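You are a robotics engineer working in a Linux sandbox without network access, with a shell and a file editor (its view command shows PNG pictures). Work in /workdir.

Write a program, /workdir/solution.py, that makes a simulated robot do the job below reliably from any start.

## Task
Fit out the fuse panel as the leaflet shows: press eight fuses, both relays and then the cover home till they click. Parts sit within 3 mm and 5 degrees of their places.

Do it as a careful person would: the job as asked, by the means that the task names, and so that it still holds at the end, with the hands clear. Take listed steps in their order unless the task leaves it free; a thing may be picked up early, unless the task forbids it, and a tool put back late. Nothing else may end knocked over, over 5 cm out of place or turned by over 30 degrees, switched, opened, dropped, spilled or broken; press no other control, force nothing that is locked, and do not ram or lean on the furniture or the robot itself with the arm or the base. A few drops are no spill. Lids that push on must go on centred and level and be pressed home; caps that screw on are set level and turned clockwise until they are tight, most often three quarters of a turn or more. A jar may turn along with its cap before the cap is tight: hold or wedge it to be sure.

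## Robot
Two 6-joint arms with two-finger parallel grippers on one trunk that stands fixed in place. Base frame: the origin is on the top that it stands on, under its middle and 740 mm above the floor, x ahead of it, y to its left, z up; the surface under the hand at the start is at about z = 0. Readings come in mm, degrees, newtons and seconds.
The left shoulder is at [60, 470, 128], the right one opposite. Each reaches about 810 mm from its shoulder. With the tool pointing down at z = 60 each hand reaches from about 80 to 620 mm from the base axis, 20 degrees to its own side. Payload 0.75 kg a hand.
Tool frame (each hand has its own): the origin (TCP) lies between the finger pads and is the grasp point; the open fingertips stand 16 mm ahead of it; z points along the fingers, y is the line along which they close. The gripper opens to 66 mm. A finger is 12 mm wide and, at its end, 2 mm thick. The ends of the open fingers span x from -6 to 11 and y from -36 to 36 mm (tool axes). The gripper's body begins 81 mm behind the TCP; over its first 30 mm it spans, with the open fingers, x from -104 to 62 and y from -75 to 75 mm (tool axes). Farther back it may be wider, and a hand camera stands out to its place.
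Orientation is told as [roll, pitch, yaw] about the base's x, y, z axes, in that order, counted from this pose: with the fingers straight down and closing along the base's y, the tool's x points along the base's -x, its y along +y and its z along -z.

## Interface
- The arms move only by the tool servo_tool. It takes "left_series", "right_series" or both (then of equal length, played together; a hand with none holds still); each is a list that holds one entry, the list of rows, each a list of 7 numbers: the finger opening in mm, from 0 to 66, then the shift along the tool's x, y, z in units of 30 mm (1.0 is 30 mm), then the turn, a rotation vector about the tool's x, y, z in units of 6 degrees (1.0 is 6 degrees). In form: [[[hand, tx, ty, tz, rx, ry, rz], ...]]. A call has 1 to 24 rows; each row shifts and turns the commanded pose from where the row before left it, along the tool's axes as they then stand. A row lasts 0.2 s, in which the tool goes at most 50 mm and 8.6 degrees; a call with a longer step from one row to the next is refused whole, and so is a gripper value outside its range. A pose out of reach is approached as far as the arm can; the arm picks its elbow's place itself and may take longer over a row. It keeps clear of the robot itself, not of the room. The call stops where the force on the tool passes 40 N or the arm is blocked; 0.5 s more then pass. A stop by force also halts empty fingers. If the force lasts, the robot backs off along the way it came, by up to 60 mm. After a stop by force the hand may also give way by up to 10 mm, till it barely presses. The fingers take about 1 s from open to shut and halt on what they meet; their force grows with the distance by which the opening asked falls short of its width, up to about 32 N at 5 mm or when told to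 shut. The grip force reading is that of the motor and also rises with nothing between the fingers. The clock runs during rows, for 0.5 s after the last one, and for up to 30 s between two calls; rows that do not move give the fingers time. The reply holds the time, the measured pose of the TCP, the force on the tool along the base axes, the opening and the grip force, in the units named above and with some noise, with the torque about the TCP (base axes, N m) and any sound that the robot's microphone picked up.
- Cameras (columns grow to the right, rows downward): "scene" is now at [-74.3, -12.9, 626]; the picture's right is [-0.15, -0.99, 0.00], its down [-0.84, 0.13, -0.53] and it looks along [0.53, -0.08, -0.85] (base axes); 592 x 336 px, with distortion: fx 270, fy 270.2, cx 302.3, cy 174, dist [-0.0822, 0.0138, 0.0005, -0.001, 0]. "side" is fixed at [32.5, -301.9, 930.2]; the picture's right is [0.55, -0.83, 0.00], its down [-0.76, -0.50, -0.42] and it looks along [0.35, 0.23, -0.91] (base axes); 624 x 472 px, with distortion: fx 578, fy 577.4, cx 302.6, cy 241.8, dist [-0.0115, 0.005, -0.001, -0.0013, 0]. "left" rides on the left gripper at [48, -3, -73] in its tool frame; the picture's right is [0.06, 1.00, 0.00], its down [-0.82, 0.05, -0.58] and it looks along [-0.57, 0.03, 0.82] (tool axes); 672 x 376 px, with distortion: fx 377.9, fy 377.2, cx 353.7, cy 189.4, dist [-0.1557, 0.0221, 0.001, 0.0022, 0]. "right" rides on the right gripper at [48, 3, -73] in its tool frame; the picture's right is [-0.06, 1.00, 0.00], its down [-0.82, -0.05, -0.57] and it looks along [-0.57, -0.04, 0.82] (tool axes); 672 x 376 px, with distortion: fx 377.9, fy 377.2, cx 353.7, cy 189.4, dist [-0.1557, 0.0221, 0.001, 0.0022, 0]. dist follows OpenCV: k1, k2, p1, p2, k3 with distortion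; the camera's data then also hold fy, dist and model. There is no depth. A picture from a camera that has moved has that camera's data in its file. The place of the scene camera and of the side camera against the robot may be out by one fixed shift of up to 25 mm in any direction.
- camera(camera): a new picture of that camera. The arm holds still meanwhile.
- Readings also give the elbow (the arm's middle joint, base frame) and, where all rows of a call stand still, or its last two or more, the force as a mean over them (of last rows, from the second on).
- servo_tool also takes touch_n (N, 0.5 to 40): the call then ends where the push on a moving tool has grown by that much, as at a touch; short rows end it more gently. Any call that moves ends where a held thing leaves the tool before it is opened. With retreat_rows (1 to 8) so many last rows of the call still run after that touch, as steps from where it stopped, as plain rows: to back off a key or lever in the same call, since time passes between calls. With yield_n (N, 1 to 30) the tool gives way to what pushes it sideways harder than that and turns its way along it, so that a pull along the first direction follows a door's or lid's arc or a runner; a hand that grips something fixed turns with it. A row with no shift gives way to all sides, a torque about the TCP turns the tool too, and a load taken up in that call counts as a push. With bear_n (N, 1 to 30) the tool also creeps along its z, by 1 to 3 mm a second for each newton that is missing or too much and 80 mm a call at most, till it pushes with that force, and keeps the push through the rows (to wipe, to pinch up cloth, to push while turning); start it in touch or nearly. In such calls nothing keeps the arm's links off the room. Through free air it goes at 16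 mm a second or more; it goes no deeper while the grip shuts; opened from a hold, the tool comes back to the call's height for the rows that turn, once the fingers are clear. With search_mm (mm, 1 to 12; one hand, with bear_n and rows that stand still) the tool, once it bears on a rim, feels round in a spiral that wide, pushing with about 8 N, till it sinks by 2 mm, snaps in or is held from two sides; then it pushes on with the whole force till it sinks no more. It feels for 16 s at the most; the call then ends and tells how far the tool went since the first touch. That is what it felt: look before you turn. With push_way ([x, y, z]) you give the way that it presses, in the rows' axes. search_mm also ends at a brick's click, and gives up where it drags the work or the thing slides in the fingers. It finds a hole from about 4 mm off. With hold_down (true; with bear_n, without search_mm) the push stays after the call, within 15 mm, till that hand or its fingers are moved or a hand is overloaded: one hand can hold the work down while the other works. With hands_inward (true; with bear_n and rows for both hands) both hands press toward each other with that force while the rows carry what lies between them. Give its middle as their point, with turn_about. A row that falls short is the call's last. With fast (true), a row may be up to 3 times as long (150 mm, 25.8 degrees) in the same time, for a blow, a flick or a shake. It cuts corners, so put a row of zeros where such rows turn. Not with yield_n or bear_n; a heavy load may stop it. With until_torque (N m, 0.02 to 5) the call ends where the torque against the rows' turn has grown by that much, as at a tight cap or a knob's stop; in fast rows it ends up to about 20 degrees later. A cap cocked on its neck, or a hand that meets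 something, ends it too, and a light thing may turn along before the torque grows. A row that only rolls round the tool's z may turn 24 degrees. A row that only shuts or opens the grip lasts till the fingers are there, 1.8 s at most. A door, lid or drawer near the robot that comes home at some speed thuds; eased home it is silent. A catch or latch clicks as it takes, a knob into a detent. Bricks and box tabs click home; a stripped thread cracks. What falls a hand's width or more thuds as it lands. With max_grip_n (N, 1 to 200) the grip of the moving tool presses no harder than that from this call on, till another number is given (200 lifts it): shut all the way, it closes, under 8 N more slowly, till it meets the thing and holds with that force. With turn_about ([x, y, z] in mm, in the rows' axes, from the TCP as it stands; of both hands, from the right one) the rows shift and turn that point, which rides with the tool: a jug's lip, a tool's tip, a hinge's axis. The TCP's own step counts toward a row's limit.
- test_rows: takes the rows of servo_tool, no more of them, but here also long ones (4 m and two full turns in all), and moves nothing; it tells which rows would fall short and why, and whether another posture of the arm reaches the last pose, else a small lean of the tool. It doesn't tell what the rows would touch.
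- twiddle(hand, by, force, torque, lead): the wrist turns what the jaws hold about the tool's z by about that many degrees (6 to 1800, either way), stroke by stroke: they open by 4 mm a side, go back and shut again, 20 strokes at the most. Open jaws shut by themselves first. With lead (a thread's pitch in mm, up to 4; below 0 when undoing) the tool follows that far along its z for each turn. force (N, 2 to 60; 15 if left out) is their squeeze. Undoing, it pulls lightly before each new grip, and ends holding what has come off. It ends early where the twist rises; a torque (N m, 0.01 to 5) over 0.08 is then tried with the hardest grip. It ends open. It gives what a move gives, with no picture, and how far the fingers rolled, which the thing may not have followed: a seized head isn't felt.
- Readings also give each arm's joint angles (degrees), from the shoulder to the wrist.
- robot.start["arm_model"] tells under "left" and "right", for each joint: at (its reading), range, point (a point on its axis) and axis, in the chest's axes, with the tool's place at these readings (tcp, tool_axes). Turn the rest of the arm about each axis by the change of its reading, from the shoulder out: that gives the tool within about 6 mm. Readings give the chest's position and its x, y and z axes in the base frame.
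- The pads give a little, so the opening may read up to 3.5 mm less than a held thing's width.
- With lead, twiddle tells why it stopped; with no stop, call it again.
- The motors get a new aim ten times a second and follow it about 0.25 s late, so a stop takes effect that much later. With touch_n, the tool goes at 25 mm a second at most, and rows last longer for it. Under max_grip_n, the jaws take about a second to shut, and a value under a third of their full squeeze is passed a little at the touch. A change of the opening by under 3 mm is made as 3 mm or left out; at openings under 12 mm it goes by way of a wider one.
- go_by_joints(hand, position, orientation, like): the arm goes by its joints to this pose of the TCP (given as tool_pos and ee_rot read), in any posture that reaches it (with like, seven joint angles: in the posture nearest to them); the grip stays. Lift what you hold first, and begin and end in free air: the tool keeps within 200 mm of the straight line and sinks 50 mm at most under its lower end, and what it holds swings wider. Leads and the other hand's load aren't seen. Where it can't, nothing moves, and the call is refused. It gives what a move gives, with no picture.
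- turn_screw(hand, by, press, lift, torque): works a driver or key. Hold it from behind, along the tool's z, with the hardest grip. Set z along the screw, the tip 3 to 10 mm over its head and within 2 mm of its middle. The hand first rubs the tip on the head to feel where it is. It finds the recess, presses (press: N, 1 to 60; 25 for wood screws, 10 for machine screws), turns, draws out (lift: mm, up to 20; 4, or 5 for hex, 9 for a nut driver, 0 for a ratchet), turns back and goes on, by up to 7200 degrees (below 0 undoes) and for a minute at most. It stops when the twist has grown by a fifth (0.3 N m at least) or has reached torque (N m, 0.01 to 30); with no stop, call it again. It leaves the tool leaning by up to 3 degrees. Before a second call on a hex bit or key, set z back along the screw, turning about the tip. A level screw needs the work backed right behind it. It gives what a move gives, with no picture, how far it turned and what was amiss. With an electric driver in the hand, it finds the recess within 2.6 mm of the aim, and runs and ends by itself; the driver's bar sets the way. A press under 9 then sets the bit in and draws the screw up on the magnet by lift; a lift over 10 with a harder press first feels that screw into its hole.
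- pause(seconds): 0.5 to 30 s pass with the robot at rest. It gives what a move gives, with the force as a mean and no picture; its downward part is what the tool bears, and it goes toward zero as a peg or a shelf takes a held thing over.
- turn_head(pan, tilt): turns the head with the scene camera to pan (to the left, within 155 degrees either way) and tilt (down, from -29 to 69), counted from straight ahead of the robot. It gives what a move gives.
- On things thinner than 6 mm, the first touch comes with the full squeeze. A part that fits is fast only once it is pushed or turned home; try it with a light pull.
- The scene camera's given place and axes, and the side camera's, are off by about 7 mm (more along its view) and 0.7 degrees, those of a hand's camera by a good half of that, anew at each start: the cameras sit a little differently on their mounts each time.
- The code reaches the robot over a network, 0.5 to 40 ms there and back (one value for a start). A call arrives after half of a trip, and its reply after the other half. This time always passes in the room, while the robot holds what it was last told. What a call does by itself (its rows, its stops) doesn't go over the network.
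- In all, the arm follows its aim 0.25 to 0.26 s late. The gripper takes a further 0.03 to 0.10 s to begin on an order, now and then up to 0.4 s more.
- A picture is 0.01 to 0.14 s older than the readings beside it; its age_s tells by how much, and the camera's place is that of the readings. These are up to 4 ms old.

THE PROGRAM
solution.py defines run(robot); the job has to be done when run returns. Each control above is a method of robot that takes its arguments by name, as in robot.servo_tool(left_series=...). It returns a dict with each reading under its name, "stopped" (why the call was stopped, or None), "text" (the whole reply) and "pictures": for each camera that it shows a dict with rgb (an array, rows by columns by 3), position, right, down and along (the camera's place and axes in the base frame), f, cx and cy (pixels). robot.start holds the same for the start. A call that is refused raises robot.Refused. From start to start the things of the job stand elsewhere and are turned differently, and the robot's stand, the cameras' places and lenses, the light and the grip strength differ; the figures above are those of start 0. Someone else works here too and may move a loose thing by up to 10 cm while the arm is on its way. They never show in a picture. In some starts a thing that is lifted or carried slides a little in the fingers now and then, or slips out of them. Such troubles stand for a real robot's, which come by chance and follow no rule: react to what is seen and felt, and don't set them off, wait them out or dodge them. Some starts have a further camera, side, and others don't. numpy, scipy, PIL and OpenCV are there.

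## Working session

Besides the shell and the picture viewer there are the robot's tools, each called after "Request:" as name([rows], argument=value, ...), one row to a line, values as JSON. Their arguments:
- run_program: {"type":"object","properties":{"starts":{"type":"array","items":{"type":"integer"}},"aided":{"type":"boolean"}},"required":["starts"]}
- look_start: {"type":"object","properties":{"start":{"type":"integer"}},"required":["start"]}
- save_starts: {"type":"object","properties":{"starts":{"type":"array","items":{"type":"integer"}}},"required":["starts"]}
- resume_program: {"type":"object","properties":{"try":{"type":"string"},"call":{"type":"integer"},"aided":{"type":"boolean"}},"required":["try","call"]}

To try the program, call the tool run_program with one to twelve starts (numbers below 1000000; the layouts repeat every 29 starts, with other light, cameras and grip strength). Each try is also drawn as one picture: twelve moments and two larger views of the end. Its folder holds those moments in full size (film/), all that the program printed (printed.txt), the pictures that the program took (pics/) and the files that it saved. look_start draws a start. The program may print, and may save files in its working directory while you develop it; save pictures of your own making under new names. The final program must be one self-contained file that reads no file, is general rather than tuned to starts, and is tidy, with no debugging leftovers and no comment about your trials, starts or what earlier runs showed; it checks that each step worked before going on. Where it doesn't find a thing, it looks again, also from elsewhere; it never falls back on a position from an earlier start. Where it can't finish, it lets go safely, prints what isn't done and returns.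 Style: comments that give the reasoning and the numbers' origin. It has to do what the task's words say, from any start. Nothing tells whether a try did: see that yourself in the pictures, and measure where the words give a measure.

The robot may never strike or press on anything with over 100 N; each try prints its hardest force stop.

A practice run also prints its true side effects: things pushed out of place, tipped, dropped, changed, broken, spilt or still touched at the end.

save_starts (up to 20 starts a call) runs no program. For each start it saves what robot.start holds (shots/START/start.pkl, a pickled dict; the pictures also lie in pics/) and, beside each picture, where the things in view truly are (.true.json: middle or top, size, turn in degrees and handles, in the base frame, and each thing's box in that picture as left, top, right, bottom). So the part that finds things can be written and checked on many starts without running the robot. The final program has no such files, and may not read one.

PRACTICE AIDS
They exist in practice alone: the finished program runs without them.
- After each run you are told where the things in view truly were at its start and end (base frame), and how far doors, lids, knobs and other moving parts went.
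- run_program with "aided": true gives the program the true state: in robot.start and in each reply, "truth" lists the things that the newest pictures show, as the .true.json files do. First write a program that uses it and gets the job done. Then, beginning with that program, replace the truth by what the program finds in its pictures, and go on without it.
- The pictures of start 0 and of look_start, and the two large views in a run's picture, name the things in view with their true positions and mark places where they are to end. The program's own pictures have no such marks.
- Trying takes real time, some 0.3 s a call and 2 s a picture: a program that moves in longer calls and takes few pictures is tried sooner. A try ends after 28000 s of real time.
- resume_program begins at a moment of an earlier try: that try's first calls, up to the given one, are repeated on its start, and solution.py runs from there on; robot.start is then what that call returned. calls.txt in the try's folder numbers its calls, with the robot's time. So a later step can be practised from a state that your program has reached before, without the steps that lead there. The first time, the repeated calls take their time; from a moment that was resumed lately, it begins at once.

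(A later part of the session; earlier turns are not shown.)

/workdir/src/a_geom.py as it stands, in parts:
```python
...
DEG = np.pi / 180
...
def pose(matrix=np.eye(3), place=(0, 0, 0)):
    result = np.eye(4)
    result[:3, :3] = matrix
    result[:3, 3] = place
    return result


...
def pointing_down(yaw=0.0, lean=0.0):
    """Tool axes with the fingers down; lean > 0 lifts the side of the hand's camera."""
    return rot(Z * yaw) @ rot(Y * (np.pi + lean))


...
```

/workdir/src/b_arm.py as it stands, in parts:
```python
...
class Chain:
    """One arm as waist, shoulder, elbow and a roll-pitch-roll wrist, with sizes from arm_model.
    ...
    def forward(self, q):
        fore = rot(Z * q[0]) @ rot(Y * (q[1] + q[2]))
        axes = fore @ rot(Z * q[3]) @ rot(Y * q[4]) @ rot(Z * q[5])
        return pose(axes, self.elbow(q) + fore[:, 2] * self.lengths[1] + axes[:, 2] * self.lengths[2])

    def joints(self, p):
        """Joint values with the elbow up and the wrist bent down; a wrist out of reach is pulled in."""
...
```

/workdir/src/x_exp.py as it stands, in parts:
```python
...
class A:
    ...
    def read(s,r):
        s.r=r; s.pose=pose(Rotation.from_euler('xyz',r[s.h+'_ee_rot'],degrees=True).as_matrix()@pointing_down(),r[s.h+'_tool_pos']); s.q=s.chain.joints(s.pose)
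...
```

View /workdir/v/e1.png

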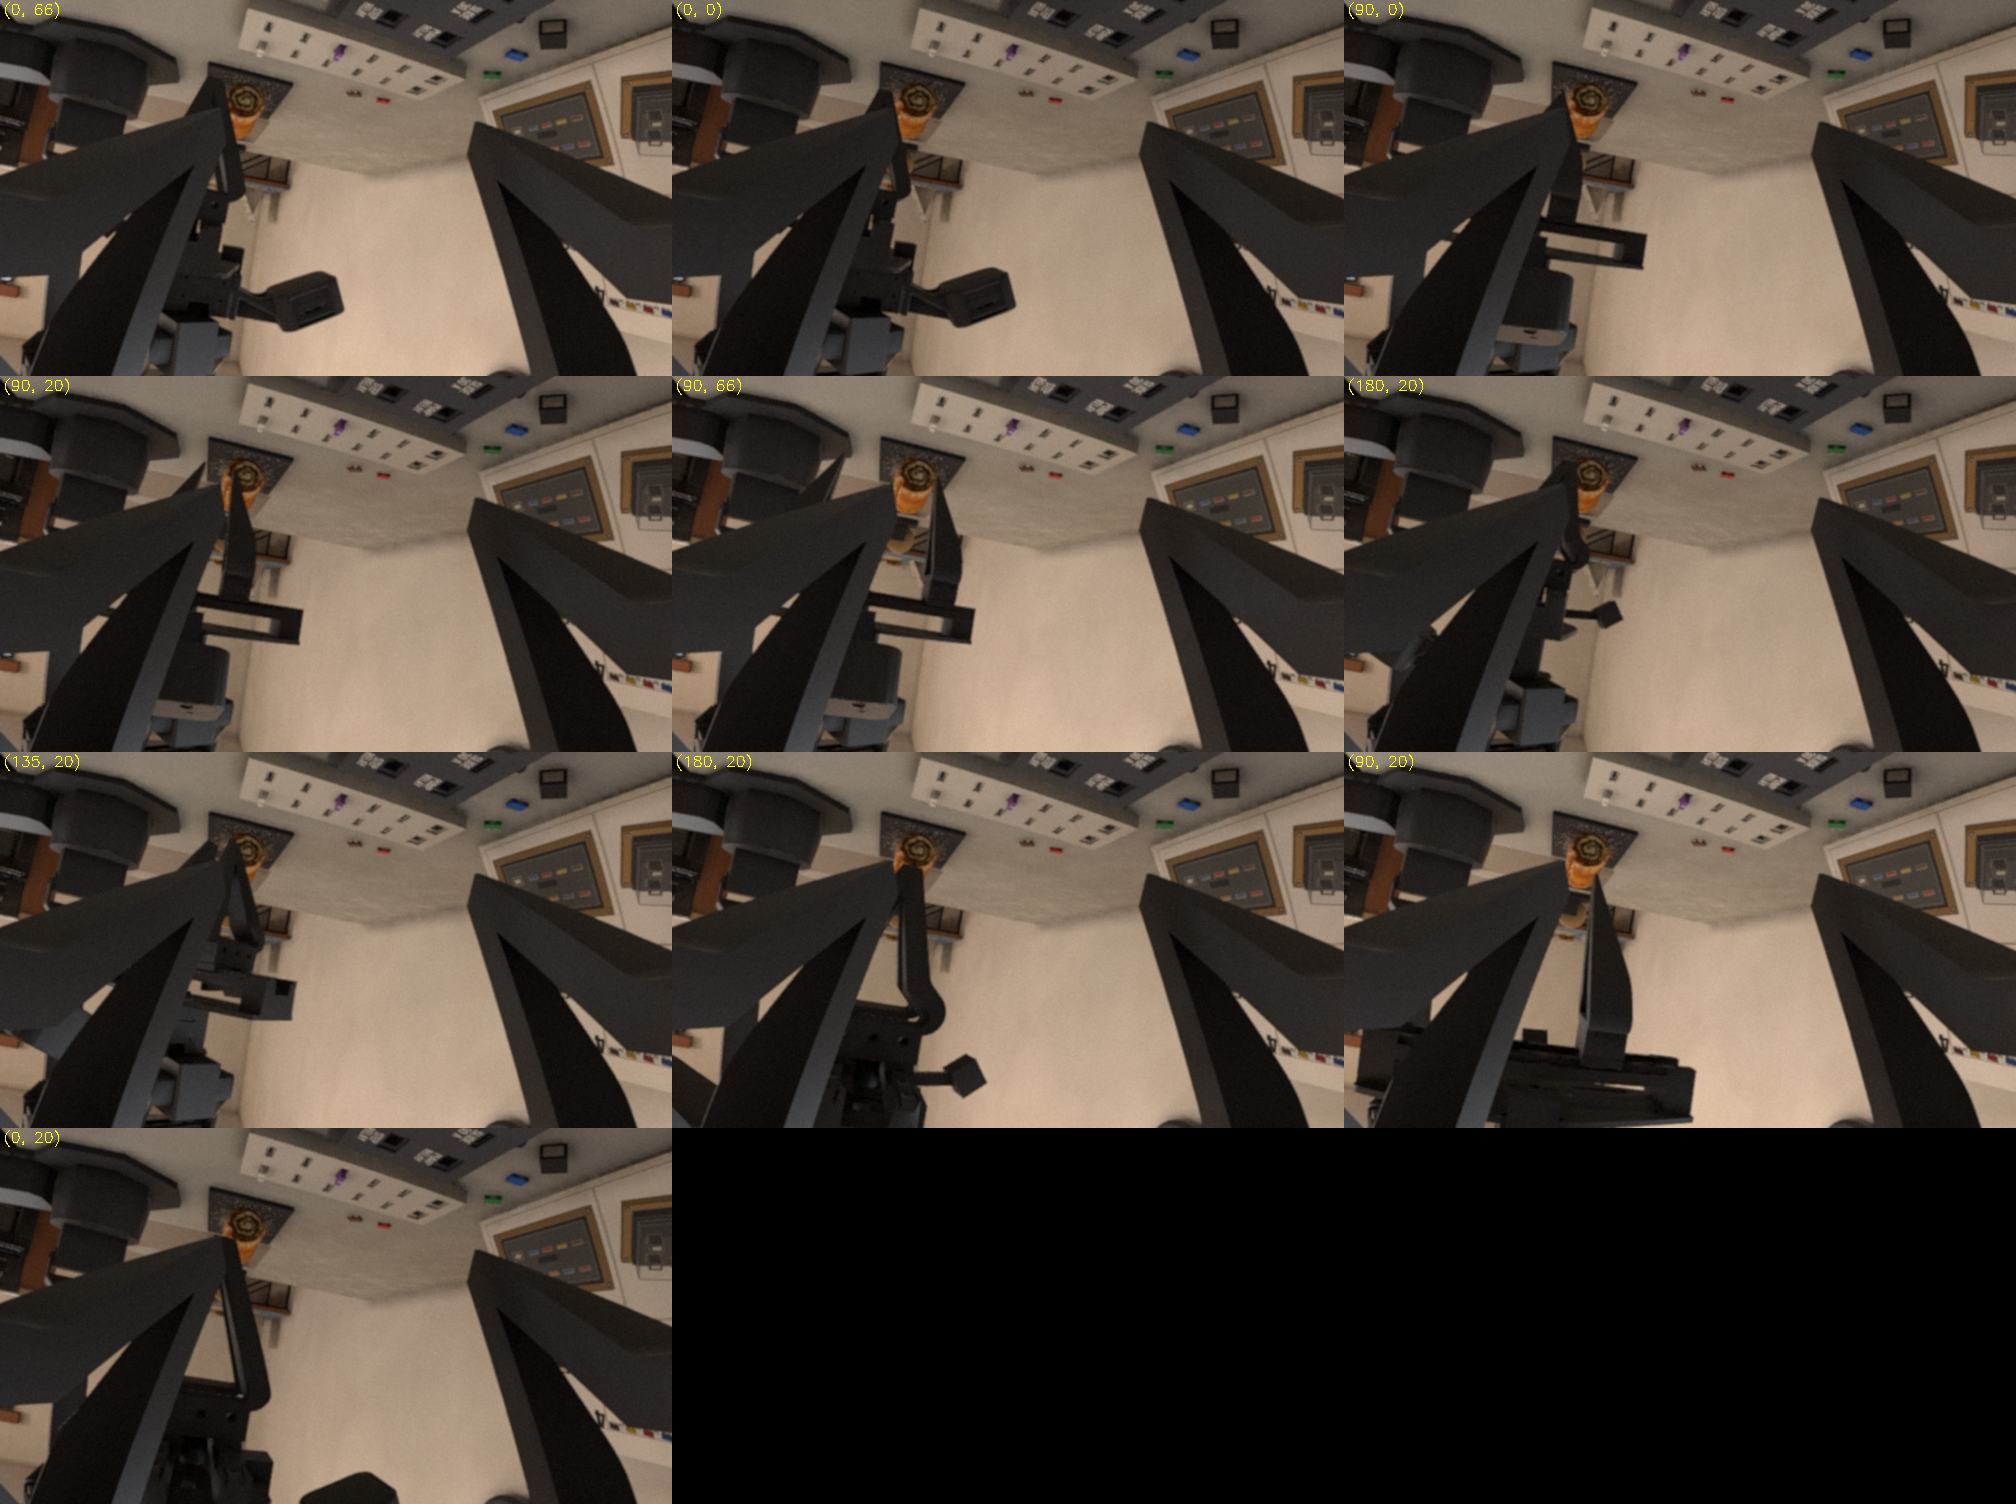

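View /workdir/v/e2.png

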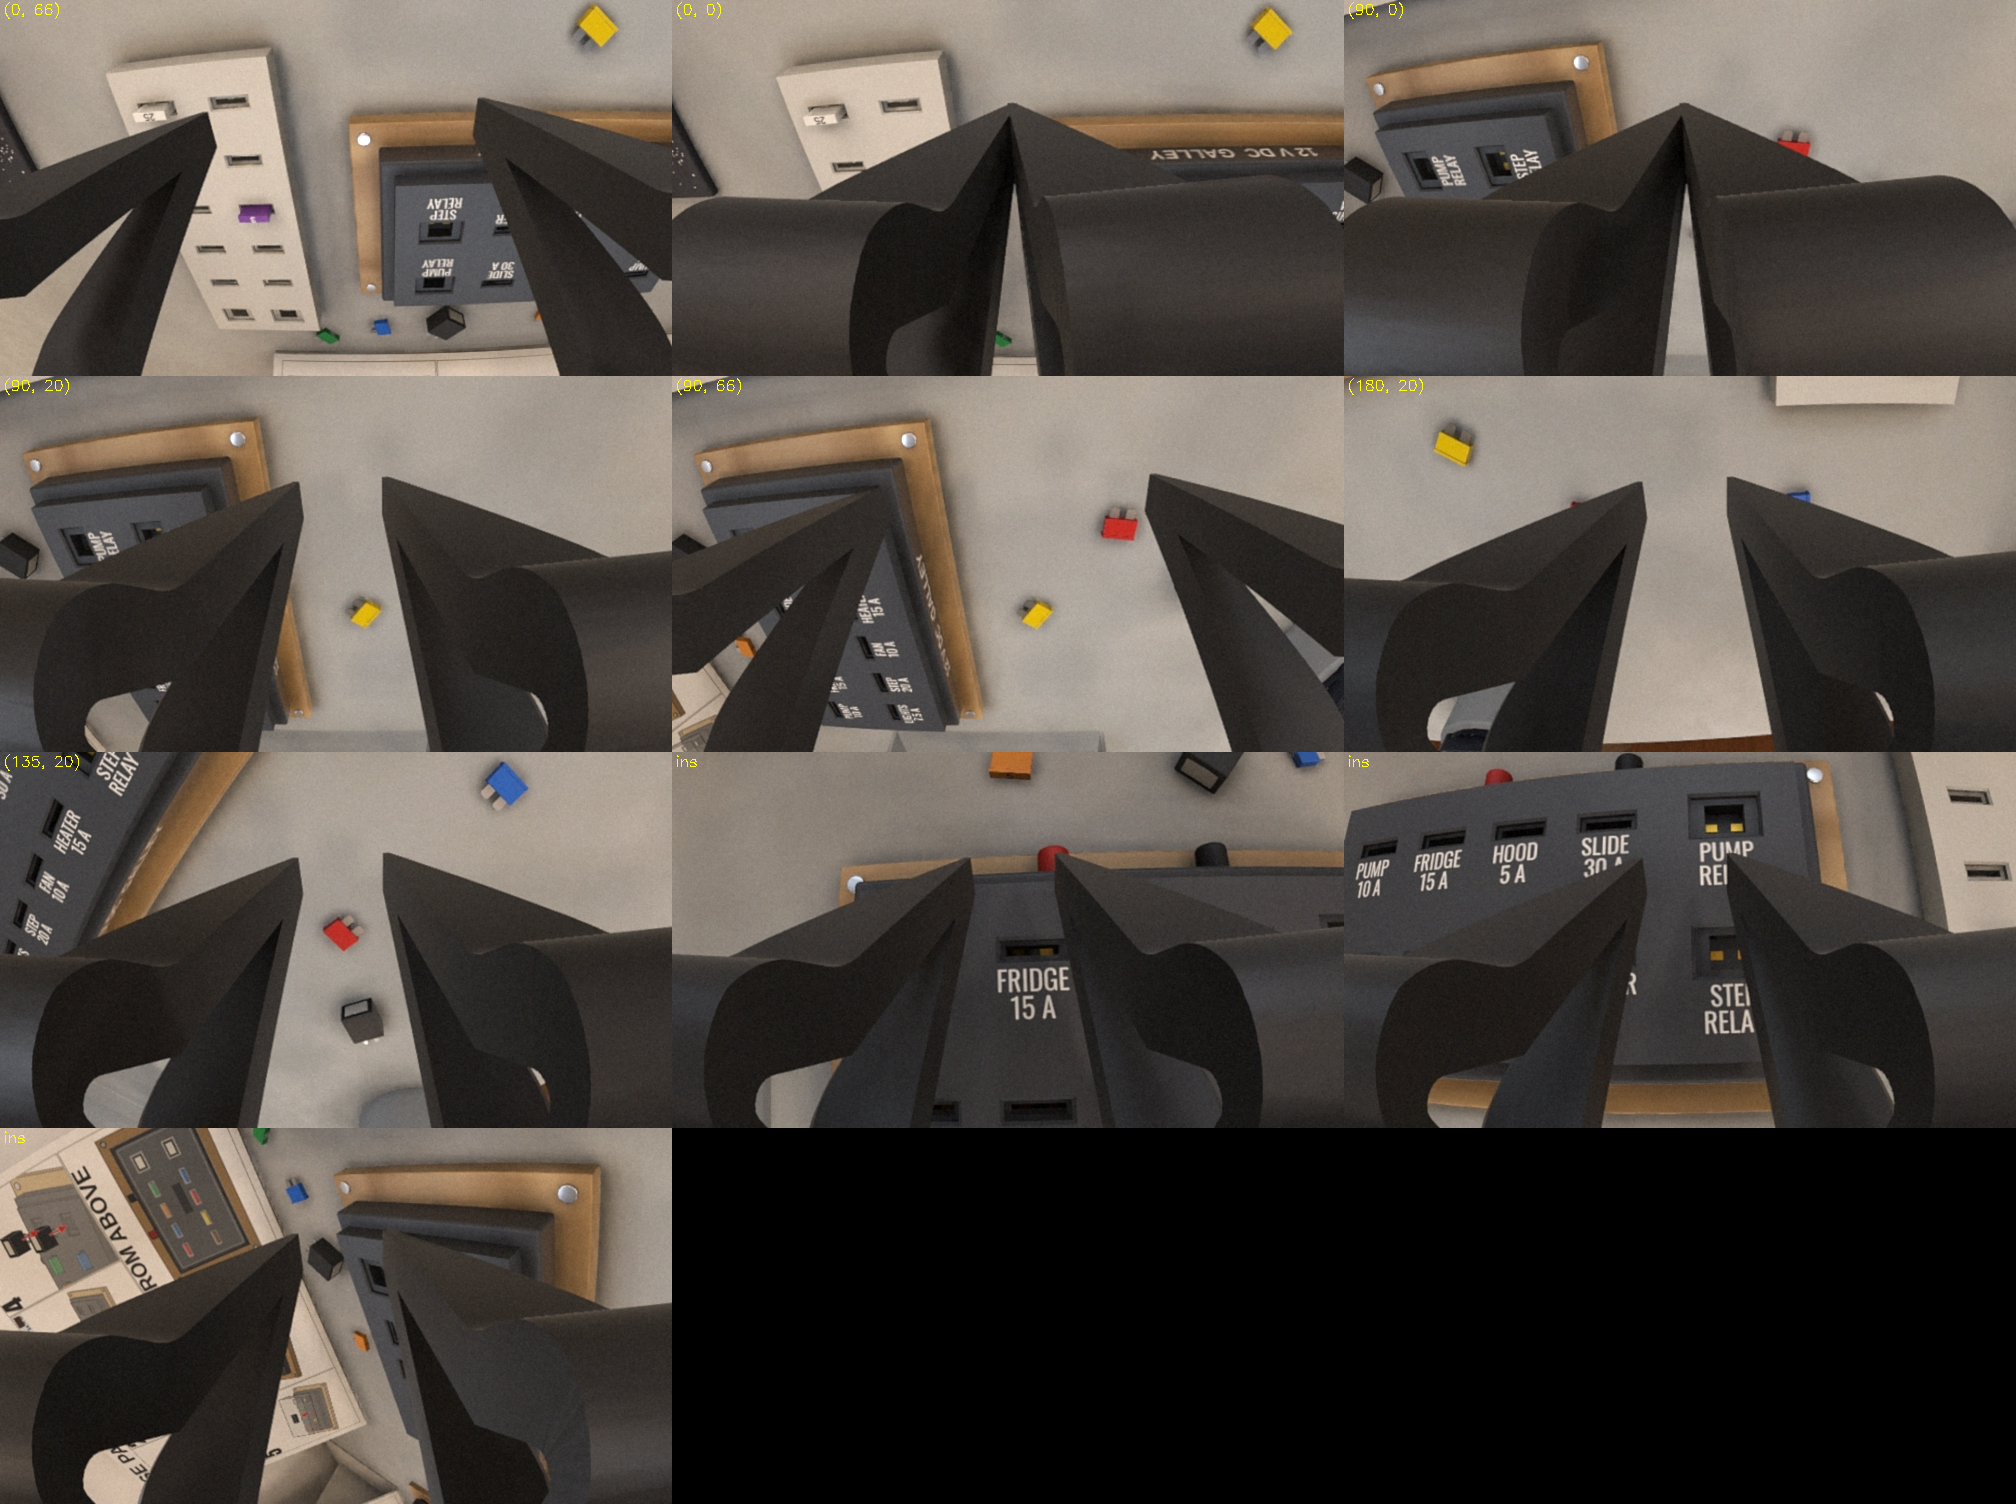

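```bash
cd /workdir && python -c "
import pickle,numpy as np
np.set_printoptions(precision=2,suppress=True,linewidth=200)
D=np.pi/180
for s in (2,4):
  log=pickle.load(open(f'runs/005_start{s}/log.pkl','rb'))
  F=[l for l in log if l['kind']=='fine']
  for k,l in enumerate(F[:48 if s==2 else 24]):
    print(k%3,'dq',(l['tgt']-l['q0'])/D,'left',(l['tgt']-l['q'])/D,'err',l['err'],l['r']['right_force'])
"
```

```text
0 dq [ 0.2  -0.46 -0.14 -0.72  0.33  0.57] left [-0.08 -0.54 -0.11 -0.15 -0.17 -0.2 ] err [-1.32 -1.17 -6.02] [-0.8, -3.6, -1.3]
1 dq [-0.08 -0.54 -0.11 -0.15 -0.17 -0.2 ] left [ 0.06 -0.47 -0.18 -0.11  0.29 -0.06] err [-0.32 -0.57 -5.72] [-0.9, -1.1, -1.0]
2 dq [ 0.06 -0.47 -0.18 -0.11  0.29 -0.06] left [ 0.05 -0.54 -0.03 -0.18 -0.06  0.03] err [-0.22 -1.17 -5.62] [0.1, -2.1, -1.6]
0 dq [ 0.03 -0.74  0.39 -0.04 -0.7   0.11] left [-0.09 -0.72 -0.04  0.05 -0.4  -0.07] err [-0.82 -1.73 -6.74] [1.7, 5.0, -0.1]
1 dq [-0.09 -0.72 -0.04  0.05 -0.4  -0.07] left [ 0.03 -0.64 -0.26 -0.43  0.16  0.04] err [-1.42 -1.43 -8.34] [-1.9, -4.2, -1.4]
2 dq [ 0.03 -0.64 -0.26 -0.43  0.16  0.04] left [ 0.04 -0.7  -0.08 -0.13  0.01 -0.12] err [-0.42 -1.23 -7.34] [-1.3, -1.3, -2.4]
0 dq [ 0.19 -0.7  -0.23 -0.06  0.12 -0.38] left [-0.09 -0.68 -0.06 -0.17 -0.27  0.24] err [-1.41 -1.34 -7.03] [-1.6, -4.7, -1.9]
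1 dq [-0.09 -0.68 -0.06 -0.17 -0.27  0.24] left [-0.08 -0.62 -0.06 -0.06 -0.07  0.15] err [-1.11 -0.64 -6.33] [-0.9, -2.5, -1.5]
2 dq [-0.08 -0.62 -0.06 -0.06 -0.07  0.15] left [-0.08 -0.65  0.02 -0.09 -0.08  0.14] err [-1.01 -0.34 -6.13] [-1.6, -1.8, -0.2]
0 dq [ 0.01 -0.38 -0.15 -0.54  0.21  0.88] left [ 0.06 -0.43 -0.06  0.03  0.14 -0.01] err [ 0.22 -0.49 -4.36] [-0.6, -2.9, 0.2]
1 dq [ 0.06 -0.43 -0.06  0.03  0.14 -0.01] left [-0.01 -0.42 -0.06 -0.24 -0.12  0.17] err [-0.78 -1.09 -4.76] [-2.5, -5.9, -0.3]
2 dq [-0.01 -0.42 -0.06 -0.24 -0.12  0.17] left [ 0.01 -0.37  0.05 -0.31 -0.12  0.11] err [-0.58 -0.69 -3.86] [-3.3, -7.7, 0.0]
0 dq [ 0.29  0.05 -0.49  0.14  0.16 -0.24] left [-0.06 -0.91 -0.14 -0.34 -0.27  0.16] err [ -1.74  -2.23 -10.01] [-3.3, -9.7, 1.1]
1 dq [-0.06 -0.91 -0.14 -0.34 -0.27  0.16] left [-0.08 -0.89  0.03 -0.08 -0.3   0.05] err [-1.04 -1.33 -8.31] [-1.0, -0.3, -2.0]
2 dq [-0.08 -0.89  0.03 -0.08 -0.3   0.05] left [ 0.01 -0.88 -0.44  0.17  0.15 -0.33] err [ -0.74  -2.33 -10.41] [2.5, 7.7, -0.3]
0 dq [-0.65 -1.6  -0.21  0.17 -0.71 -0.98] left [ 0.23 -1.39 -0.22 -0.06  0.1  -0.09] err [  0.75  -3.27 -14.55] [1.4, 4.9, -4.2]
1 dq [ 0.23 -1.39 -0.22 -0.06  0.1  -0.09] left [ 0.17 -1.17 -0.14 -0.09  0.06  0.07] err [  0.45  -2.47 -12.05] [3.2, 7.3, -2.2]
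2 dq [ 0.17 -1.17 -0.14 -0.09  0.06  0.07] left [ 0.04 -1.14 -0.15  0.14  0.03 -0.35] err [ -0.15  -1.77 -11.35] [1.9, 2.8, -2.9]
0 dq [ 0.25 -0.57 -0.74  0.84  0.71 -0.98] left [-0.   -0.58 -0.29 -0.38 -0.14  0.16] err [-1.53 -2.37 -7.88] [-0.7, -5.1, -2.6]
1 dq [-0.   -0.58 -0.29 -0.38 -0.14  0.16] left [-0.01 -0.59 -0.19  0.05 -0.07 -0.39] err [-0.53 -1.57 -6.58] [-2.6, -4.8, 0.0]
2 dq [-0.01 -0.59 -0.19  0.05 -0.07 -0.39] left [ 0.01 -0.56 -0.14 -0.44  0.09  0.25] err [-1.33 -0.97 -6.98] [-2.0, -2.1, -1.4]
0 dq [ 0.04 -0.77  0.26 -0.97  0.02  0.74] left [ 0.05 -0.78 -0.38 -0.3   0.1   0.23] err [ -1.22  -2.42 -10.13] [1.6, 4.2, -0.1]
1 dq [ 0.05 -0.78 -0.38 -0.3   0.1   0.23] left [ 0.04 -0.77 -0.27 -0.02 -0.11 -0.08] err [-0.52 -2.52 -8.83] [-1.2, -1.4, -2.2]
2 dq [ 0.04 -0.77 -0.27 -0.02 -0.11 -0.08] left [ 0.03 -0.72 -0.28 -0.02  0.15 -0.06] err [-0.62 -1.52 -8.43] [-2.2, -2.9, -2.1]
0 dq [-0.06 -0.14  0.22 -0.96 -0.23  0.4 ] left [ 0.   -0.21 -0.33 -0.83 -0.    0.25] err [-2.27 -2.66 -4.69] [1.1, 4.8, 1.2]
1 dq [ 0.   -0.21 -0.33 -0.83 -0.    0.25] left [ 0.09 -0.13 -0.38  0.08  0.27 -0.12] err [-0.37 -1.56 -2.89] [-0.6, 0.2, -2.0]
2 dq [ 0.09 -0.13 -0.38  0.08  0.27 -0.12] left [-0.07 -0.15 -0.36 -0.32 -0.05  0.02] err [-1.77 -2.16 -3.49] [0.0, -1.4, -2.3]
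0 dq [-0.28  0.15 -1.11  0.55 -0.35 -0.91] left [ 0.08 -0.51 -0.65 -0.33  0.58  0.01] err [-2.1  -2.61 -8.06] [-3.7, -6.3, 1.1]
1 dq [ 0.08 -0.51 -0.65 -0.33  0.58  0.01] left [-0.09 -0.57 -0.15 -0.34 -0.28  0.23] err [-1.5  -2.11 -5.46] [-0.6, -3.1, -2.1]
2 dq [-0.09 -0.57 -0.15 -0.34 -0.28  0.23] left [-0.12 -0.52 -0.14 -0.35 -0.21  0.19] err [-1.7  -1.61 -5.06] [-1.0, -2.3, -2.1]
0 dq [ 0.38 -0.88  0.4  -0.74  0.45  0.87] left [ 0.04 -0.88 -0.43 -0.35  0.04  0.12] err [-1.62 -3.49 -9.3 ] [3.8, 8.1, -3.5]
1 dq [ 0.04 -0.88 -0.43 -0.35  0.04  0.12] left [-0.12 -0.82 -0.09 -0.28 -0.28  0.  ] err [-1.52 -1.79 -6.8 ] [0.4, -1.4, -4.7]
2 dq [-0.12 -0.82 -0.09 -0.28 -0.28  0.  ] left [-0.07 -0.83  0.   -0.32  0.06  0.05] err [-1.32 -0.49 -6.8 ] [-0.3, 1.1, -2.3]
0 dq [-0.   -1.21  0.56 -0.94 -0.28  0.65] left [-0.   -1.   -0.46 -0.03  0.29 -0.25] err [ -1.6   -2.46 -10.  ] [2.7, 8.1, -3.2]
1 dq [-0.   -1.   -0.46 -0.03  0.29 -0.25] left [-0.   -0.94  0.16 -0.56 -0.17  0.54] err [-0.9  -0.96 -7.  ] [-0.2, -1.8, -3.1]
2 dq [-0.   -0.94  0.16 -0.56 -0.17  0.54] left [ 0.01 -0.9  -0.38 -0.05  0.14 -0.03] err [-1.2  -2.46 -8.7 ] [3.2, 7.3, -2.8]
0 dq [-0.31 -0.64 -0.3   0.1  -0.56 -0.47] left [-0.06 -0.6  -0.31  0.02  0.22 -0.15] err [-1.41 -1.17 -6.17] [-1.4, -1.0, -2.8]
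1 dq [-0.06 -0.6  -0.31  0.02  0.22 -0.15] left [ 0.01 -0.63 -0.2  -0.09  0.07 -0.04] err [-0.81 -1.57 -5.87] [0.5, -1.7, -3.0]
2 dq [ 0.01 -0.63 -0.2  -0.09  0.07 -0.04] left [ 0.01 -0.61  0.13 -0.18 -0.4   0.31] err [ 0.09 -1.37 -3.87] [-0.9, -3.9, -2.5]
0 dq [-0.16 -0.26 -0.68  0.64 -0.19 -0.56] left [ 0.04 -0.27 -0.14 -0.46  0.14  0.21] err [-1.11 -1.07 -3.66] [-1.6, -3.8, -1.8]
1 dq [ 0.04 -0.27 -0.14 -0.46  0.14  0.21] left [ 0.04 -0.28  0.12 -0.58 -0.18  0.39] err [-0.51 -0.87 -2.36] [-0.9, -4.1, -1.9]
2 dq [ 0.04 -0.28  0.12 -0.58 -0.18  0.39] left [ 0.   -0.25 -0.17 -0.39 -0.06  0.29] err [-1.11 -1.67 -3.36] [2.3, 4.3, 0.5]
0 dq [ 0.19 -0.69  0.27 -1.06  0.3   1.32] left [-0.04 -0.7  -0.47 -0.03 -0.09 -0.08] err [-1.46 -3.28 -7.52] [3.3, 7.4, -3.3]
1 dq [-0.04 -0.7  -0.47 -0.03 -0.09 -0.08] left [ 0.08 -0.68 -0.22 -0.01  0.27  0.31] err [-0.46 -1.28 -6.42] [-1.0, -1.6, -2.4]
2 dq [ 0.08 -0.68 -0.22 -0.01  0.27  0.31] left [ 0.11 -0.63 -0.2  -0.17 -0.02 -0.01] err [-0.26 -2.38 -6.02] [-0.4, -2.1, -3.9]
0 dq [ 0.14 -0.38 -0.35 -0.42  0.07 -0.54] left [ 0.01 -0.39  0.01 -0.43 -0.25  0.52] err [-0.63 -1.52 -3.43] [-0.8, -4.2, -1.6]
1 dq [ 0.01 -0.39  0.01 -0.43 -0.25  0.52] left [-0.07 -0.35 -0.04  0.06 -0.02 -0.29] err [-0.53 -0.22 -2.73] [2.2, 4.3, 1.1]
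2 dq [-0.07 -0.35 -0.04  0.06 -0.02 -0.29] left [-0.07 -0.37 -0.01 -0.1  -0.06 -0.04] err [-0.73 -0.32 -2.93] [-0.9, -1.3, -0.9]
0 dq [ 0.05 -0.29 -0.15 -0.46  0.13  0.13] left [ 0.07 -0.24 -0.25 -0.18  0.26 -0.05] err [-0.42 -0.87 -4.12] [1.1, 1.6, -0.5]
1 dq [ 0.07 -0.24 -0.25 -0.18  0.26 -0.05] left [ 0.02 -0.27 -0.14 -0.26 -0.19  0.16] err [-0.72 -1.67 -3.82] [-2.0, -4.8, -1.6]
2 dq [ 0.02 -0.27 -0.14 -0.26 -0.19  0.16] left [ 0.03 -0.26 -0.18 -0.22  0.14  0.13] err [-0.62 -0.77 -3.92] [-1.5, -3.7, 0.6]
0 dq [ 0.01 -0.45  0.24 -0.08 -0.5   0.21] left [ 0.02 -0.45 -0.88  0.27  0.34 -0.49] err [-1.12 -3.23 -8.64] [2.3, 5.6, 0.7]
1 dq [ 0.02 -0.45 -0.88  0.27  0.34 -0.49] left [ 0.   -0.48 -0.54 -0.14 -0.01  0.07] err [-1.42 -2.93 -7.84] [-0.9, -4.8, -1.9]
2 dq [ 0.   -0.48 -0.54 -0.14 -0.01  0.07] left [ 0.06 -0.44 -0.12 -0.23  0.05  0.18] err [-0.42 -1.13 -5.24] [-1.7, -5.5, -0.8]
0 dq [ 0.22 -0.44 -0.26 -0.16  0.16 -0.08] left [ 0.14 -0.48 -0.17  0.05  0.07 -0.23] err [ 0.69 -1.74 -5.43] [1.8, 2.0, -1.4]
1 dq [ 0.14 -0.48 -0.17  0.05  0.07 -0.23] left [-0.01 -0.47  0.09 -0.36 -0.45  0.22] err [-0.71 -1.64 -4.53] [-2.1, -6.1, -0.3]
2 dq [-0.01 -0.47  0.09 -0.36 -0.45  0.22] left [ 0.03 -0.4  -0.55 -0.29  0.08 -0.02] err [-1.51 -2.74 -7.43] [2.2, 5.4, 0.1]
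0 dq [ 0.12 -0.13 -0.72 -0.74  0.37  0.73] left [ 0.07 -0.15 -0.21 -0.42 -0.17  0.26] err [-0.68 -2.19 -3.46] [-1.9, -6.2, -0.3]
1 dq [ 0.07 -0.15 -0.21 -0.42 -0.17  0.26] left [ 0.07 -0.17 -0.21 -0.26  0.15  0.08] err [-0.48 -0.99 -3.36] [-3.0, -4.6, 0.1]
2 dq [ 0.07 -0.17 -0.21 -0.26  0.15  0.08] left [ 0.08 -0.2  -0.05 -0.22 -0.03  0.16] err [ 0.02 -0.99 -2.56] [-1.6, -6.6, -0.9]
0 dq [ 0.35  0.23 -0.58  0.23  0.25 -0.19] left [ 0.03 -0.71 -0.32  0.03  0.01 -0.11] err [-0.54 -2.23 -8.41] [-2.4, -5.2, 1.4]
1 dq [ 0.03 -0.71 -0.32  0.03  0.01 -0.11] left [ 0.   -0.74  0.25 -0.23 -0.21  0.29] err [-0.24 -0.43 -6.01] [-0.8, -1.6, -0.5]
2 dq [ 0.   -0.74  0.25 -0.23 -0.21  0.29] left [ 0.   -0.72 -0.41 -0.12  0.44 -0.04] err [-1.34 -1.03 -9.41] [0.5, 1.0, -1.3]
0 dq [-0.66 -1.44 -0.17 -0.13 -0.42 -0.69] left [ 0.37 -1.44 -0.06 -0.21  0.25  0.59] err [  1.75  -2.87 -14.45] [0.7, 2.9, -4.8]
1 dq [ 0.37 -1.44 -0.06 -0.21  0.25  0.59] left [ 0.24 -1.35 -0.1  -0.01  0.25 -0.14] err [  1.15  -2.17 -13.35] [3.0, 7.7, -3.8]
2 dq [ 0.24 -1.35 -0.1  -0.01  0.25 -0.14] left [ 0.23 -1.23 -0.19 -0.25  0.33  0.5 ] err [  0.45  -2.17 -13.25] [1.7, 2.8, -3.0]
0 dq [ 0.45 -0.66 -0.77  0.46  1.02 -0.13] left [-0.13 -0.74  0.25 -0.22 -0.36 -0.06] err [-1.23 -0.17 -5.98] [-2.9, -6.7, -1.7]
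1 dq [-0.13 -0.74  0.25 -0.22 -0.36 -0.06] left [ 0.12 -0.71 -0.38 -0.24  0.26  0.33] err [-0.53 -2.17 -9.38] [3.2, 6.1, -0.3]
2 dq [ 0.12 -0.71 -0.38 -0.24  0.26  0.33] left [ 0.02 -0.69 -0.02 -0.08  0.02  0.19] err [-0.33 -0.77 -6.78] [-1.6, -2.6, -2.6]
0 dq [ 0.05 -0.9   0.38 -0.61 -0.05  0.68] left [-0.11 -0.86 -0.69  0.24  0.3  -0.66] err [ -2.02  -2.12 -11.53] [2.7, 7.2, -0.3]
1 dq [-0.11 -0.86 -0.69  0.24  0.3  -0.66] left [-0.08 -0.87 -0.2  -0.25 -0.19  0.24] err [-1.82 -1.92 -9.73] [-1.4, -3.2, -2.1]
2 dq [-0.08 -0.87 -0.2  -0.25 -0.19  0.24] left [-0.1  -0.89 -0.01 -0.21 -0.1  -0.18] err [-1.52 -0.72 -8.83] [-0.3, 1.3, -1.2]
```

```bash
cd /workdir && python -c "
import pickle,numpy as np,cv2
np.set_printoptions(precision=2,suppress=True,linewidth=200)
D=np.pi/180
W=300
im=np.full((6*W//2*1,6*W,3),255,np.uint8)
im=np.full((3*W,6*W,3),255,np.uint8)
for s,col in ((2,(0,0,255)),(4,(255,0,0))):
  log=pickle.load(open(f'runs/005_start{s}/log.pkl','rb'))
  F=[l for l in log if l['kind']=='fine']
  for k,l in enumerate(F):
    b=k//24
    for j in range(6):
        x=(l['qc'][j]-l['q0'][j])/D; y=(l['q'][j]-l['q0'][j])/D
        cv2.circle(im,(int(j*W+W/2+x*70),int(b*W+W/2-y*70)),2 if k%24<12 else 4,col,1)
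for b in range(3):
  for j in range(6):
    cv2.rectangle(im,(j*W,b*W),(j*W+W,b*W+W),(0,0,0))
    cv2.line(im,(j*W,b*W+W//2),(j*W+W,b*W+W//2),(180,180,180)); cv2.line(im,(j*W+W//2,b*W),(j*W+W//2,b*W+W),(180,180,180)); cv2.line(im,(j*W,b*W+W),(j*W+W,b*W),(180,180,180))
    for t in (-2,-1,1,2): cv2.line(im,(j*W+W//2+t*70,b*W+W//2-4),(j*W+W//2+t*70,b*W+W//2+4),(0,0,0))
cv2.imwrite('v/e3.png',im)
"
```

```text
(no output)
```

View /workdir/v/e3.png

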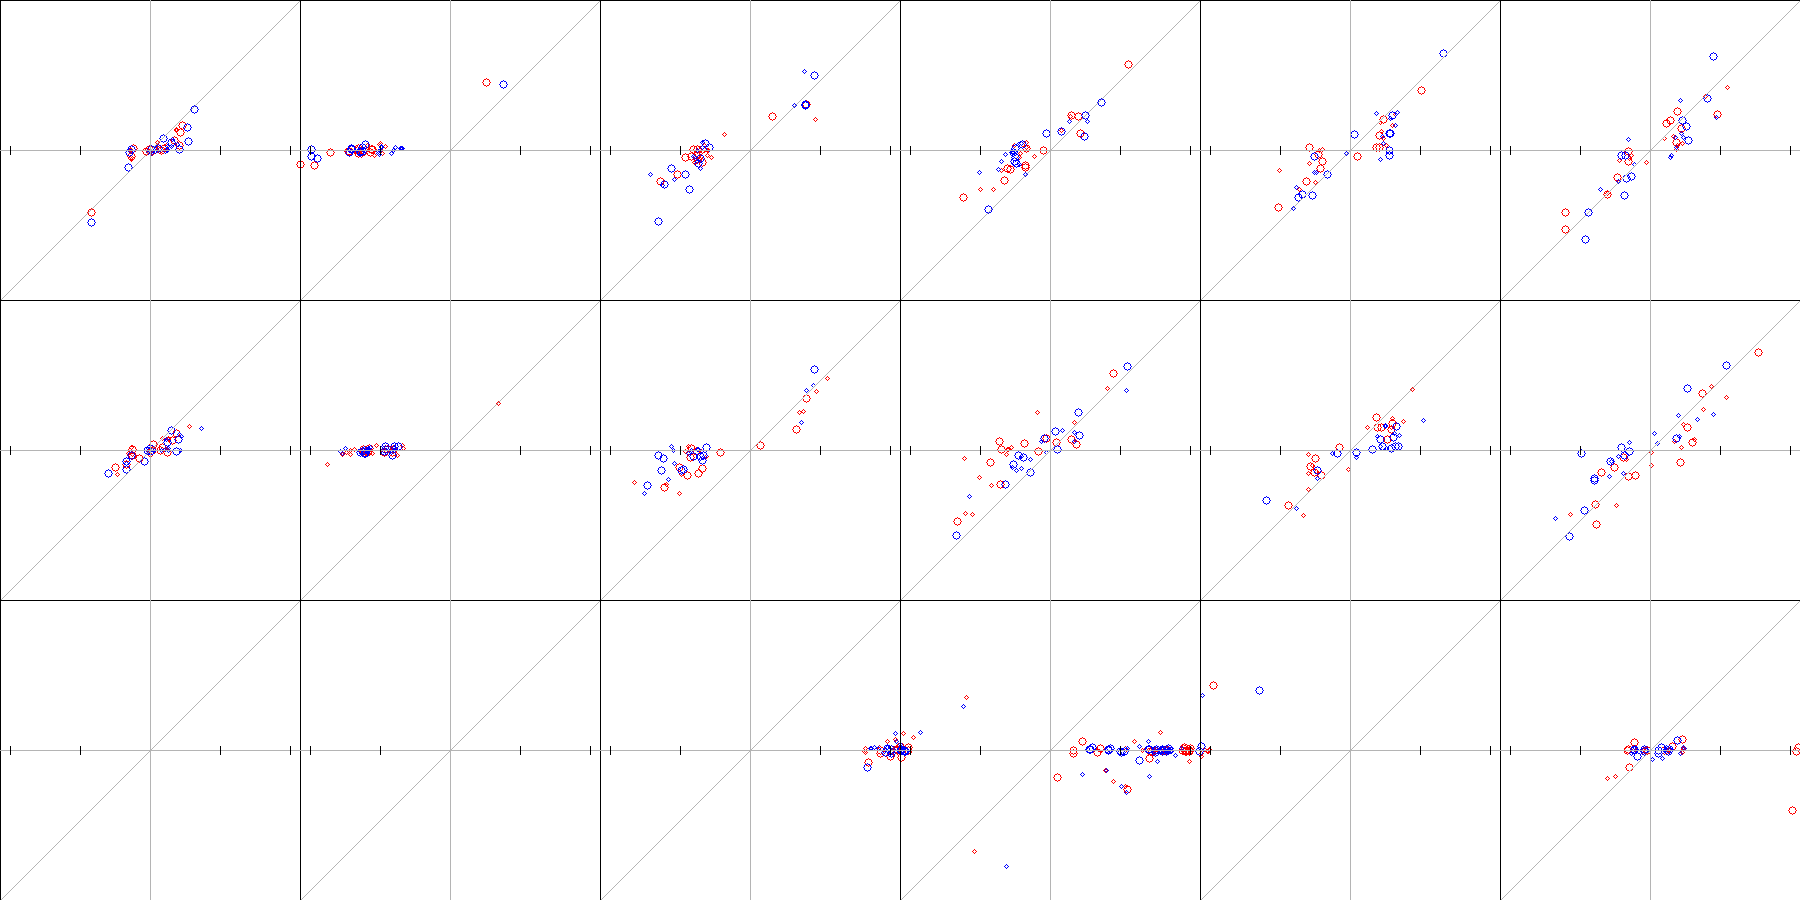

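```bash
cd /workdir && python -c "
import pickle,numpy as np,cv2
np.set_printoptions(precision=2,suppress=True,linewidth=200)
D=np.pi/180
log=pickle.load(open(f'runs/005_start2/log.pkl','rb'))
F=[l for l in log if l['kind']=='fine']
for l in (F[0],F[24],F[48],F[49],F[60]): print(l['qc']/D,l['q']/D); print(l['r']['text'])
"; sed -n 100,114p runs/005_start2/calls.txt | cut -c1-250; python -c "
import pickle
s=pickle.load(open('/workdir/shots/2/start.pkl','rb')); print(s['arm_model']['right'])"
```

```text
[ 67.96  33.03  81.47 -51.96  57.58 -85.1 ] [ 67.86  34.12  82.12 -51.53  57.44 -85.13]
time_s: 56.7
left_tool_pos: [330.4, 398.4, 252.5]
left_ee_rot: [0.3, 1.1, -0.2]
left_force: [2.5, -0.9, -1.8]
left_wrist_torque: [-0.1, -0.08, 0.0]
left_finger_gap: 66.0
left_grip_force: 0.1
left_joint angles: [14.8, -14.2, 0.0, 100.6, 0.0, 94.7, 14.6]
left_elbow: [45.0, 474.1, 433.2]
right_tool_pos: [384.4, -22.4, 69.0]
right_ee_rot: [1.0, 44.9, -179.9]
right_force: [-0.8, -3.6, -1.3]
right_wrist_torque: [0.17, 0.05, 0.09]
right_finger_gap: 20.3
right_grip_force: 0.1
right_joint angles: [67.9, 34.1, 0.0, 82.2, -51.6, 57.4, -85.1]
right_elbow: [142.1, -269.1, 343.1]
right joints allow a turn about the tool's z of: [260.0, -90.0]
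chest position: [0.0, 0.0, 128.1]
chest axes: [[1.0, 0.0, 0.0], [0.0, 1.0, 0.0], [0.0, 0.0, 1.0]]
head pan, tilt: [3.6, 56.4]
[ 68.38  15.25 112.73 -59.26  50.26 -72.3 ] [ 68.56  15.99 112.53 -58.15  50.58 -72.78]
time_s: 83.8
left_tool_pos: [329.9, 398.9, 254.3]
left_ee_rot: [0.2, 0.8, -0.1]
left_force: [1.4, -0.2, 0.1]
left_wrist_torque: [-0.04, 0.0, -0.03]
left_finger_gap: 66.0
left_grip_force: 0.0
left_joint angles: [14.8, -14.4, 0.0, 100.5, 0.0, 94.8, 14.6]
left_elbow: [43.9, 474.0, 433.0]
right_tool_pos: [336.7, -124.0, 70.6]
right_ee_rot: [1.0, 44.4, -179.7]
right_force: [1.1, 4.8, 1.2]
right_wrist_torque: [-0.13, -0.01, -0.2]
right_finger_gap: 20.3
right_grip_force: 0.1
right_joint angles: [68.5, 16.0, 0.0, 112.5, -58.2, 50.6, -72.8]
right_elbow: [110.7, -340.0, 400.1]
right joints allow a turn about the tool's z of: [240.0, -100.0]
chest position: [0.0, 0.0, 128.1]
chest axes: [[1.0, 0.0, 0.0], [0.0, 1.0, 0.0], [0.0, 0.0, 1.0]]
head pan, tilt: [3.6, 56.4]
[ 90.76   7.06 130.36 -55.47  60.07 127.32] [ 69.44  -3.12 128.02 -55.84  52.38  28.  ]
time_s: 113.5
left_tool_pos: [329.6, 398.9, 255.0]
left_ee_rot: [0.2, 0.7, -0.1]
left_force: [0.7, -0.5, 0.1]
left_wrist_torque: [-0.01, -0.01, -0.03]
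left_finger_gap: 66.0
left_grip_force: 0.0
left_joint angles: [14.8, -14.6, 0.0, 100.5, 0.0, 94.8, 14.7]
left_elbow: [42.9, 474.9, 432.9]
right_tool_pos: [301.4, -199.1, 116.7]
right_ee_rot: [-43.6, -9.6, 80.1]
right_force: [1.5, 7.4, -1.1]
right_wrist_torque: [-0.15, -0.02, -0.14]
right_finger_gap: 20.3
right_grip_force: 0.1
right_joint angles: [69.4, -3.1, 0.0, 128.0, -55.8, 52.4, 27.9]
right_elbow: [75.1, -430.0, 431.1]
right joints allow a turn about the tool's z of: [140.0, -200.0]
chest position: [0.0, 0.0, 128.1]
chest axes: [[1.0, 0.0, 0.0], [0.0, 1.0, 0.0], [0.0, 0.0, 1.0]]
head pan, tilt: [3.6, 56.4]
[ 90.76   7.06 130.36 -54.93  60.07 127.32] [ 69.42  -3.15 128.19 -56.29  52.5   28.71]
time_s: 114.2
left_tool_pos: [329.6, 398.9, 255.0]
left_ee_rot: [0.2, 0.7, -0.1]
left_force: [0.8, 0.4, -0.3]
left_wrist_torque: [-0.06, -0.01, 0.01]
left_finger_gap: 66.0
left_grip_force: 0.1
left_joint angles: [14.8, -14.6, 0.0, 100.5, 0.0, 94.8, 14.7]
left_elbow: [42.9, 474.9, 432.9]
right_tool_pos: [302.1, -200.2, 116.9]
right_ee_rot: [-43.9, -9.8, 79.8]
right_force: [2.6, 5.6, -1.1]
right_wrist_torque: [0.14, 0.12, 0.11]
right_finger_gap: 20.3
right_grip_force: 0.0
right_joint angles: [69.4, -3.1, 0.0, 128.2, -56.3, 52.6, 28.7]
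right_elbow: [75.1, -430.0, 431.1]
right joints allow a turn about the tool's z of: [140.0, -200.0]
chest position: [0.0, 0.0, 128.1]
chest axes: [[1.0, 0.0, 0.0], [0.0, 1.0, 0.0], [0.0, 0.0, 1.0]]
head pan, tilt: [3.6, 56.4]
[ 90.88   6.51 130.71 -53.87  59.77 126.2 ] [ 69.13  -3.53 128.61 -55.29  53.36  26.9 ]
time_s: 122.6
left_tool_pos: [329.6, 399.0, 255.1]
left_ee_rot: [0.2, 0.7, -0.1]
left_force: [0.9, 0.5, -0.7]
left_mean force: [0.48, -0.21, -0.19]
left_wrist_torque: [-0.02, -0.01, -0.01]
left_finger_gap: 66.0
left_grip_force: 0.1
left_joint angles: [14.8, -14.6, 0.0, 100.5, -0.1, 94.8, 14.7]
left_elbow: [42.9, 474.9, 432.9]
right_tool_pos: [301.2, -207.1, 115.6]
right_ee_rot: [-43.6, -8.1, 79.6]
right_force: [1.7, 0.6, -4.7]
right_mean force: [0.71, 0.1, -5.2]
right_wrist_torque: [0.12, 0.01, 0.18]
right_finger_gap: 20.3
right_grip_force: 0.2
right_joint angles: [69.1, -3.5, 0.0, 128.6, -55.3, 53.4, 26.9]
right_elbow: [75.1, -431.0, 431.0]
right joints allow a turn about the tool's z of: [140.0, -200.0]
chest position: [0.0, 0.0, 128.1]
chest axes: [[1.0, 0.0, 0.0], [0.0, 1.0, 0.0], [0.0, 0.0, 1.0]]
head pan, tilt: [3.6, 56.4]
100 117.9 s servo_tool
101 118.6 s servo_tool
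102 119.3 s servo_tool
103 120.0 s servo_tool
104 120.8 s servo_tool
105 121.5 s servo_tool
106 122.6 s servo_tool
107 123.8 s servo_tool
108 124.9 s servo_tool
109 126.0 s servo_tool
110 127.1 s servo_tool
111 128.2 s servo_tool
112 129.4 s servo_tool
113 130.5 s servo_tool
114 131.6 s servo_tool
{'at': [38.45, -2.29, 0.0, 89.42, -0.03, 93.67, 38.22], 'range': [[-175.0, 175.0], [-104.0, 70.0], [0.0, 0.0], [2.0, 178.0], [-175.0, 175.0], [-105.0, 126.0], [-175.0, 175.0]], 'point': [[60.0, -470.0, -48.0], [60.0, -470.0, 0.0], [60.0, -470.0, 0.0], [97.2, -440.4, 302.2], [253.7, -316.2, 312.2], [331.9, -254.1, 317.2], [330.8, -255.1, 212.4]], 'axis': [[0.0, 0.0, 1.0], [-0.6218, 0.7832, 0.0], [0.0, 0.0, 0.0], [-0.6218, 0.7832, 0.0], [0.7822, 0.621, 0.05], [-0.6218, 0.7832, -0.0005], [-0.0107, -0.0091, -0.9999]], 'slides': [False, False, False, False, False, False, False], 'tcp': [329.8, -256.0, 117.5], 'tool_axes': [[-0.9999, -0.0032, 0.0099], [-0.0033, 1.0, -0.0091], [-0.0099, -0.0091, -0.9999]]}
```

```bash
cd /workdir && sed -n 68,82p runs/005_start2/calls.txt; cat runs/005_start2/printed.txt | head; ls runs/005_start2 runs/005_start2/film; cat > /tmp/t.py <<'E'
exec(open('/workdir/src/a_geom.py').read()); exec(open('/workdir/src/b_arm.py').read())
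import pickle
np.set_printoptions(precision=1,suppress=True,linewidth=200)
s=pickle.load(open('/workdir/shots/2/start.pkl','rb'))
c=Chain(s['arm_model']['right'],s['chest position'])
a=c.joints(pose(pointing_down(np.pi,45*DEG),(338,-120,165))); b=c.joints(pose(pointing_down(0,-45*DEG),(200,-170,120)))
print(a/DEG,b/DEG)
for t in np.linspace(0,1,8):
    p=c.forward(a+(b-a)*t); print(p[:3,3],p[:3,2])
E
python /tmp/t.py
```

```text
68 85.9 s servo_tool
69 86.7 s servo_tool
70 87.4 s servo_tool
71 88.1 s servo_tool
72 88.8 s servo_tool
73 89.6 s servo_tool
74 90.3 s servo_tool
75 91.0 s servo_tool
76 91.7 s servo_tool
77 92.9 s servo_tool
78 94.0 s servo_tool
79 95.1 s servo_tool
80 96.2 s servo_tool
81 97.4 s servo_tool
82 98.5 s servo_tool
runs/005_start2:
calls.txt
film
film.png
log.pkl
log.txt
pics
printed.txt
solution.py

runs/005_start2/film:
00_0s.png
01_12s.png
02_25s.png
03_39s.png
04_53s.png
05_63s.png
06_81s.png
07_92s.png
08_103s.png
09_116s.png
10_129s.png
11_137s.png
[ 68.7   7.3 104.6 -49.6  59.8 -88.4] [ 90.2  -1.5 125.6 -50.3  66.8 115.8]
[ 338. -120.  165.] [ 0.7  0.  -0.7]
[ 314.7 -122.5  157.5] [ 0.7  0.  -0.7]
[ 292.5 -126.8  150.4] [ 0.7  0.  -0.7]
[ 271.3 -132.7  143.6] [ 0.7 -0.  -0.7]
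[ 251.3 -140.2  137.1] [ 0.7 -0.  -0.7]
[ 232.7 -148.9  131.1] [ 0.7 -0.  -0.7]
[ 215.6 -158.9  125.4] [ 0.7 -0.  -0.7]
[ 200. -170.  120.] [ 0.7 -0.  -0.7]
```

```bash
cd /workdir && sed -n 82,97p runs/005_start2/calls.txt; sed -n 40,46p runs/005_start2/calls.txt;  python -c "
import pickle,numpy as np,cv2
np.set_printoptions(precision=2,suppress=True,linewidth=200)
D=np.pi/180
for s in (2,4):
  log=pickle.load(open(f'runs/005_start{s}/log.pkl','rb'))
  F=[l for l in log if l['kind']=='fine']
  for l in (F[47],F[48]): print(l['qc']/D,l['q']/D, l['r']['time_s'])
"
```

```text
82 98.5 s servo_tool
83 99.6 s servo_tool
84 100.7 s servo_tool
85 101.9 s servo_tool
86 103.0 s servo_tool
87 104.1 s servo_tool
88 105.2 s servo_tool
89 106.6 s servo_tool
90 109.5 s servo_tool
91 111.2 s servo_tool
92 112.8 s servo_tool
93 112.8 s camera
94 113.5 s servo_tool
95 114.2 s servo_tool
96 115.0 s servo_tool
97 115.7 s servo_tool
40 58.9 s servo_tool
41 59.6 s servo_tool
42 60.4 s servo_tool
43 61.1 s servo_tool
44 61.8 s servo_tool
45 62.5 s servo_tool
46 63.2 s servo_tool
[ 68.46  15.22 111.73 -58.82  50.44 -73.22] [ 68.71  16.13 112.12 -58.97  50.62 -72.96] 105.2
[ 90.76   7.06 130.36 -55.47  60.07 127.32] [ 69.44  -3.12 128.02 -55.84  52.38  28.  ] 113.5
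[ 68.56  15.2  111.54 -59.31  50.84 -72.84] [ 68.48  16.17 112.07 -59.    50.54 -73.05] 106.6
[ 90.74   7.02 130.34 -55.45  60.09 127.27] [ 69.14  -2.36 127.91 -56.49  51.89  28.19] 114.9
```

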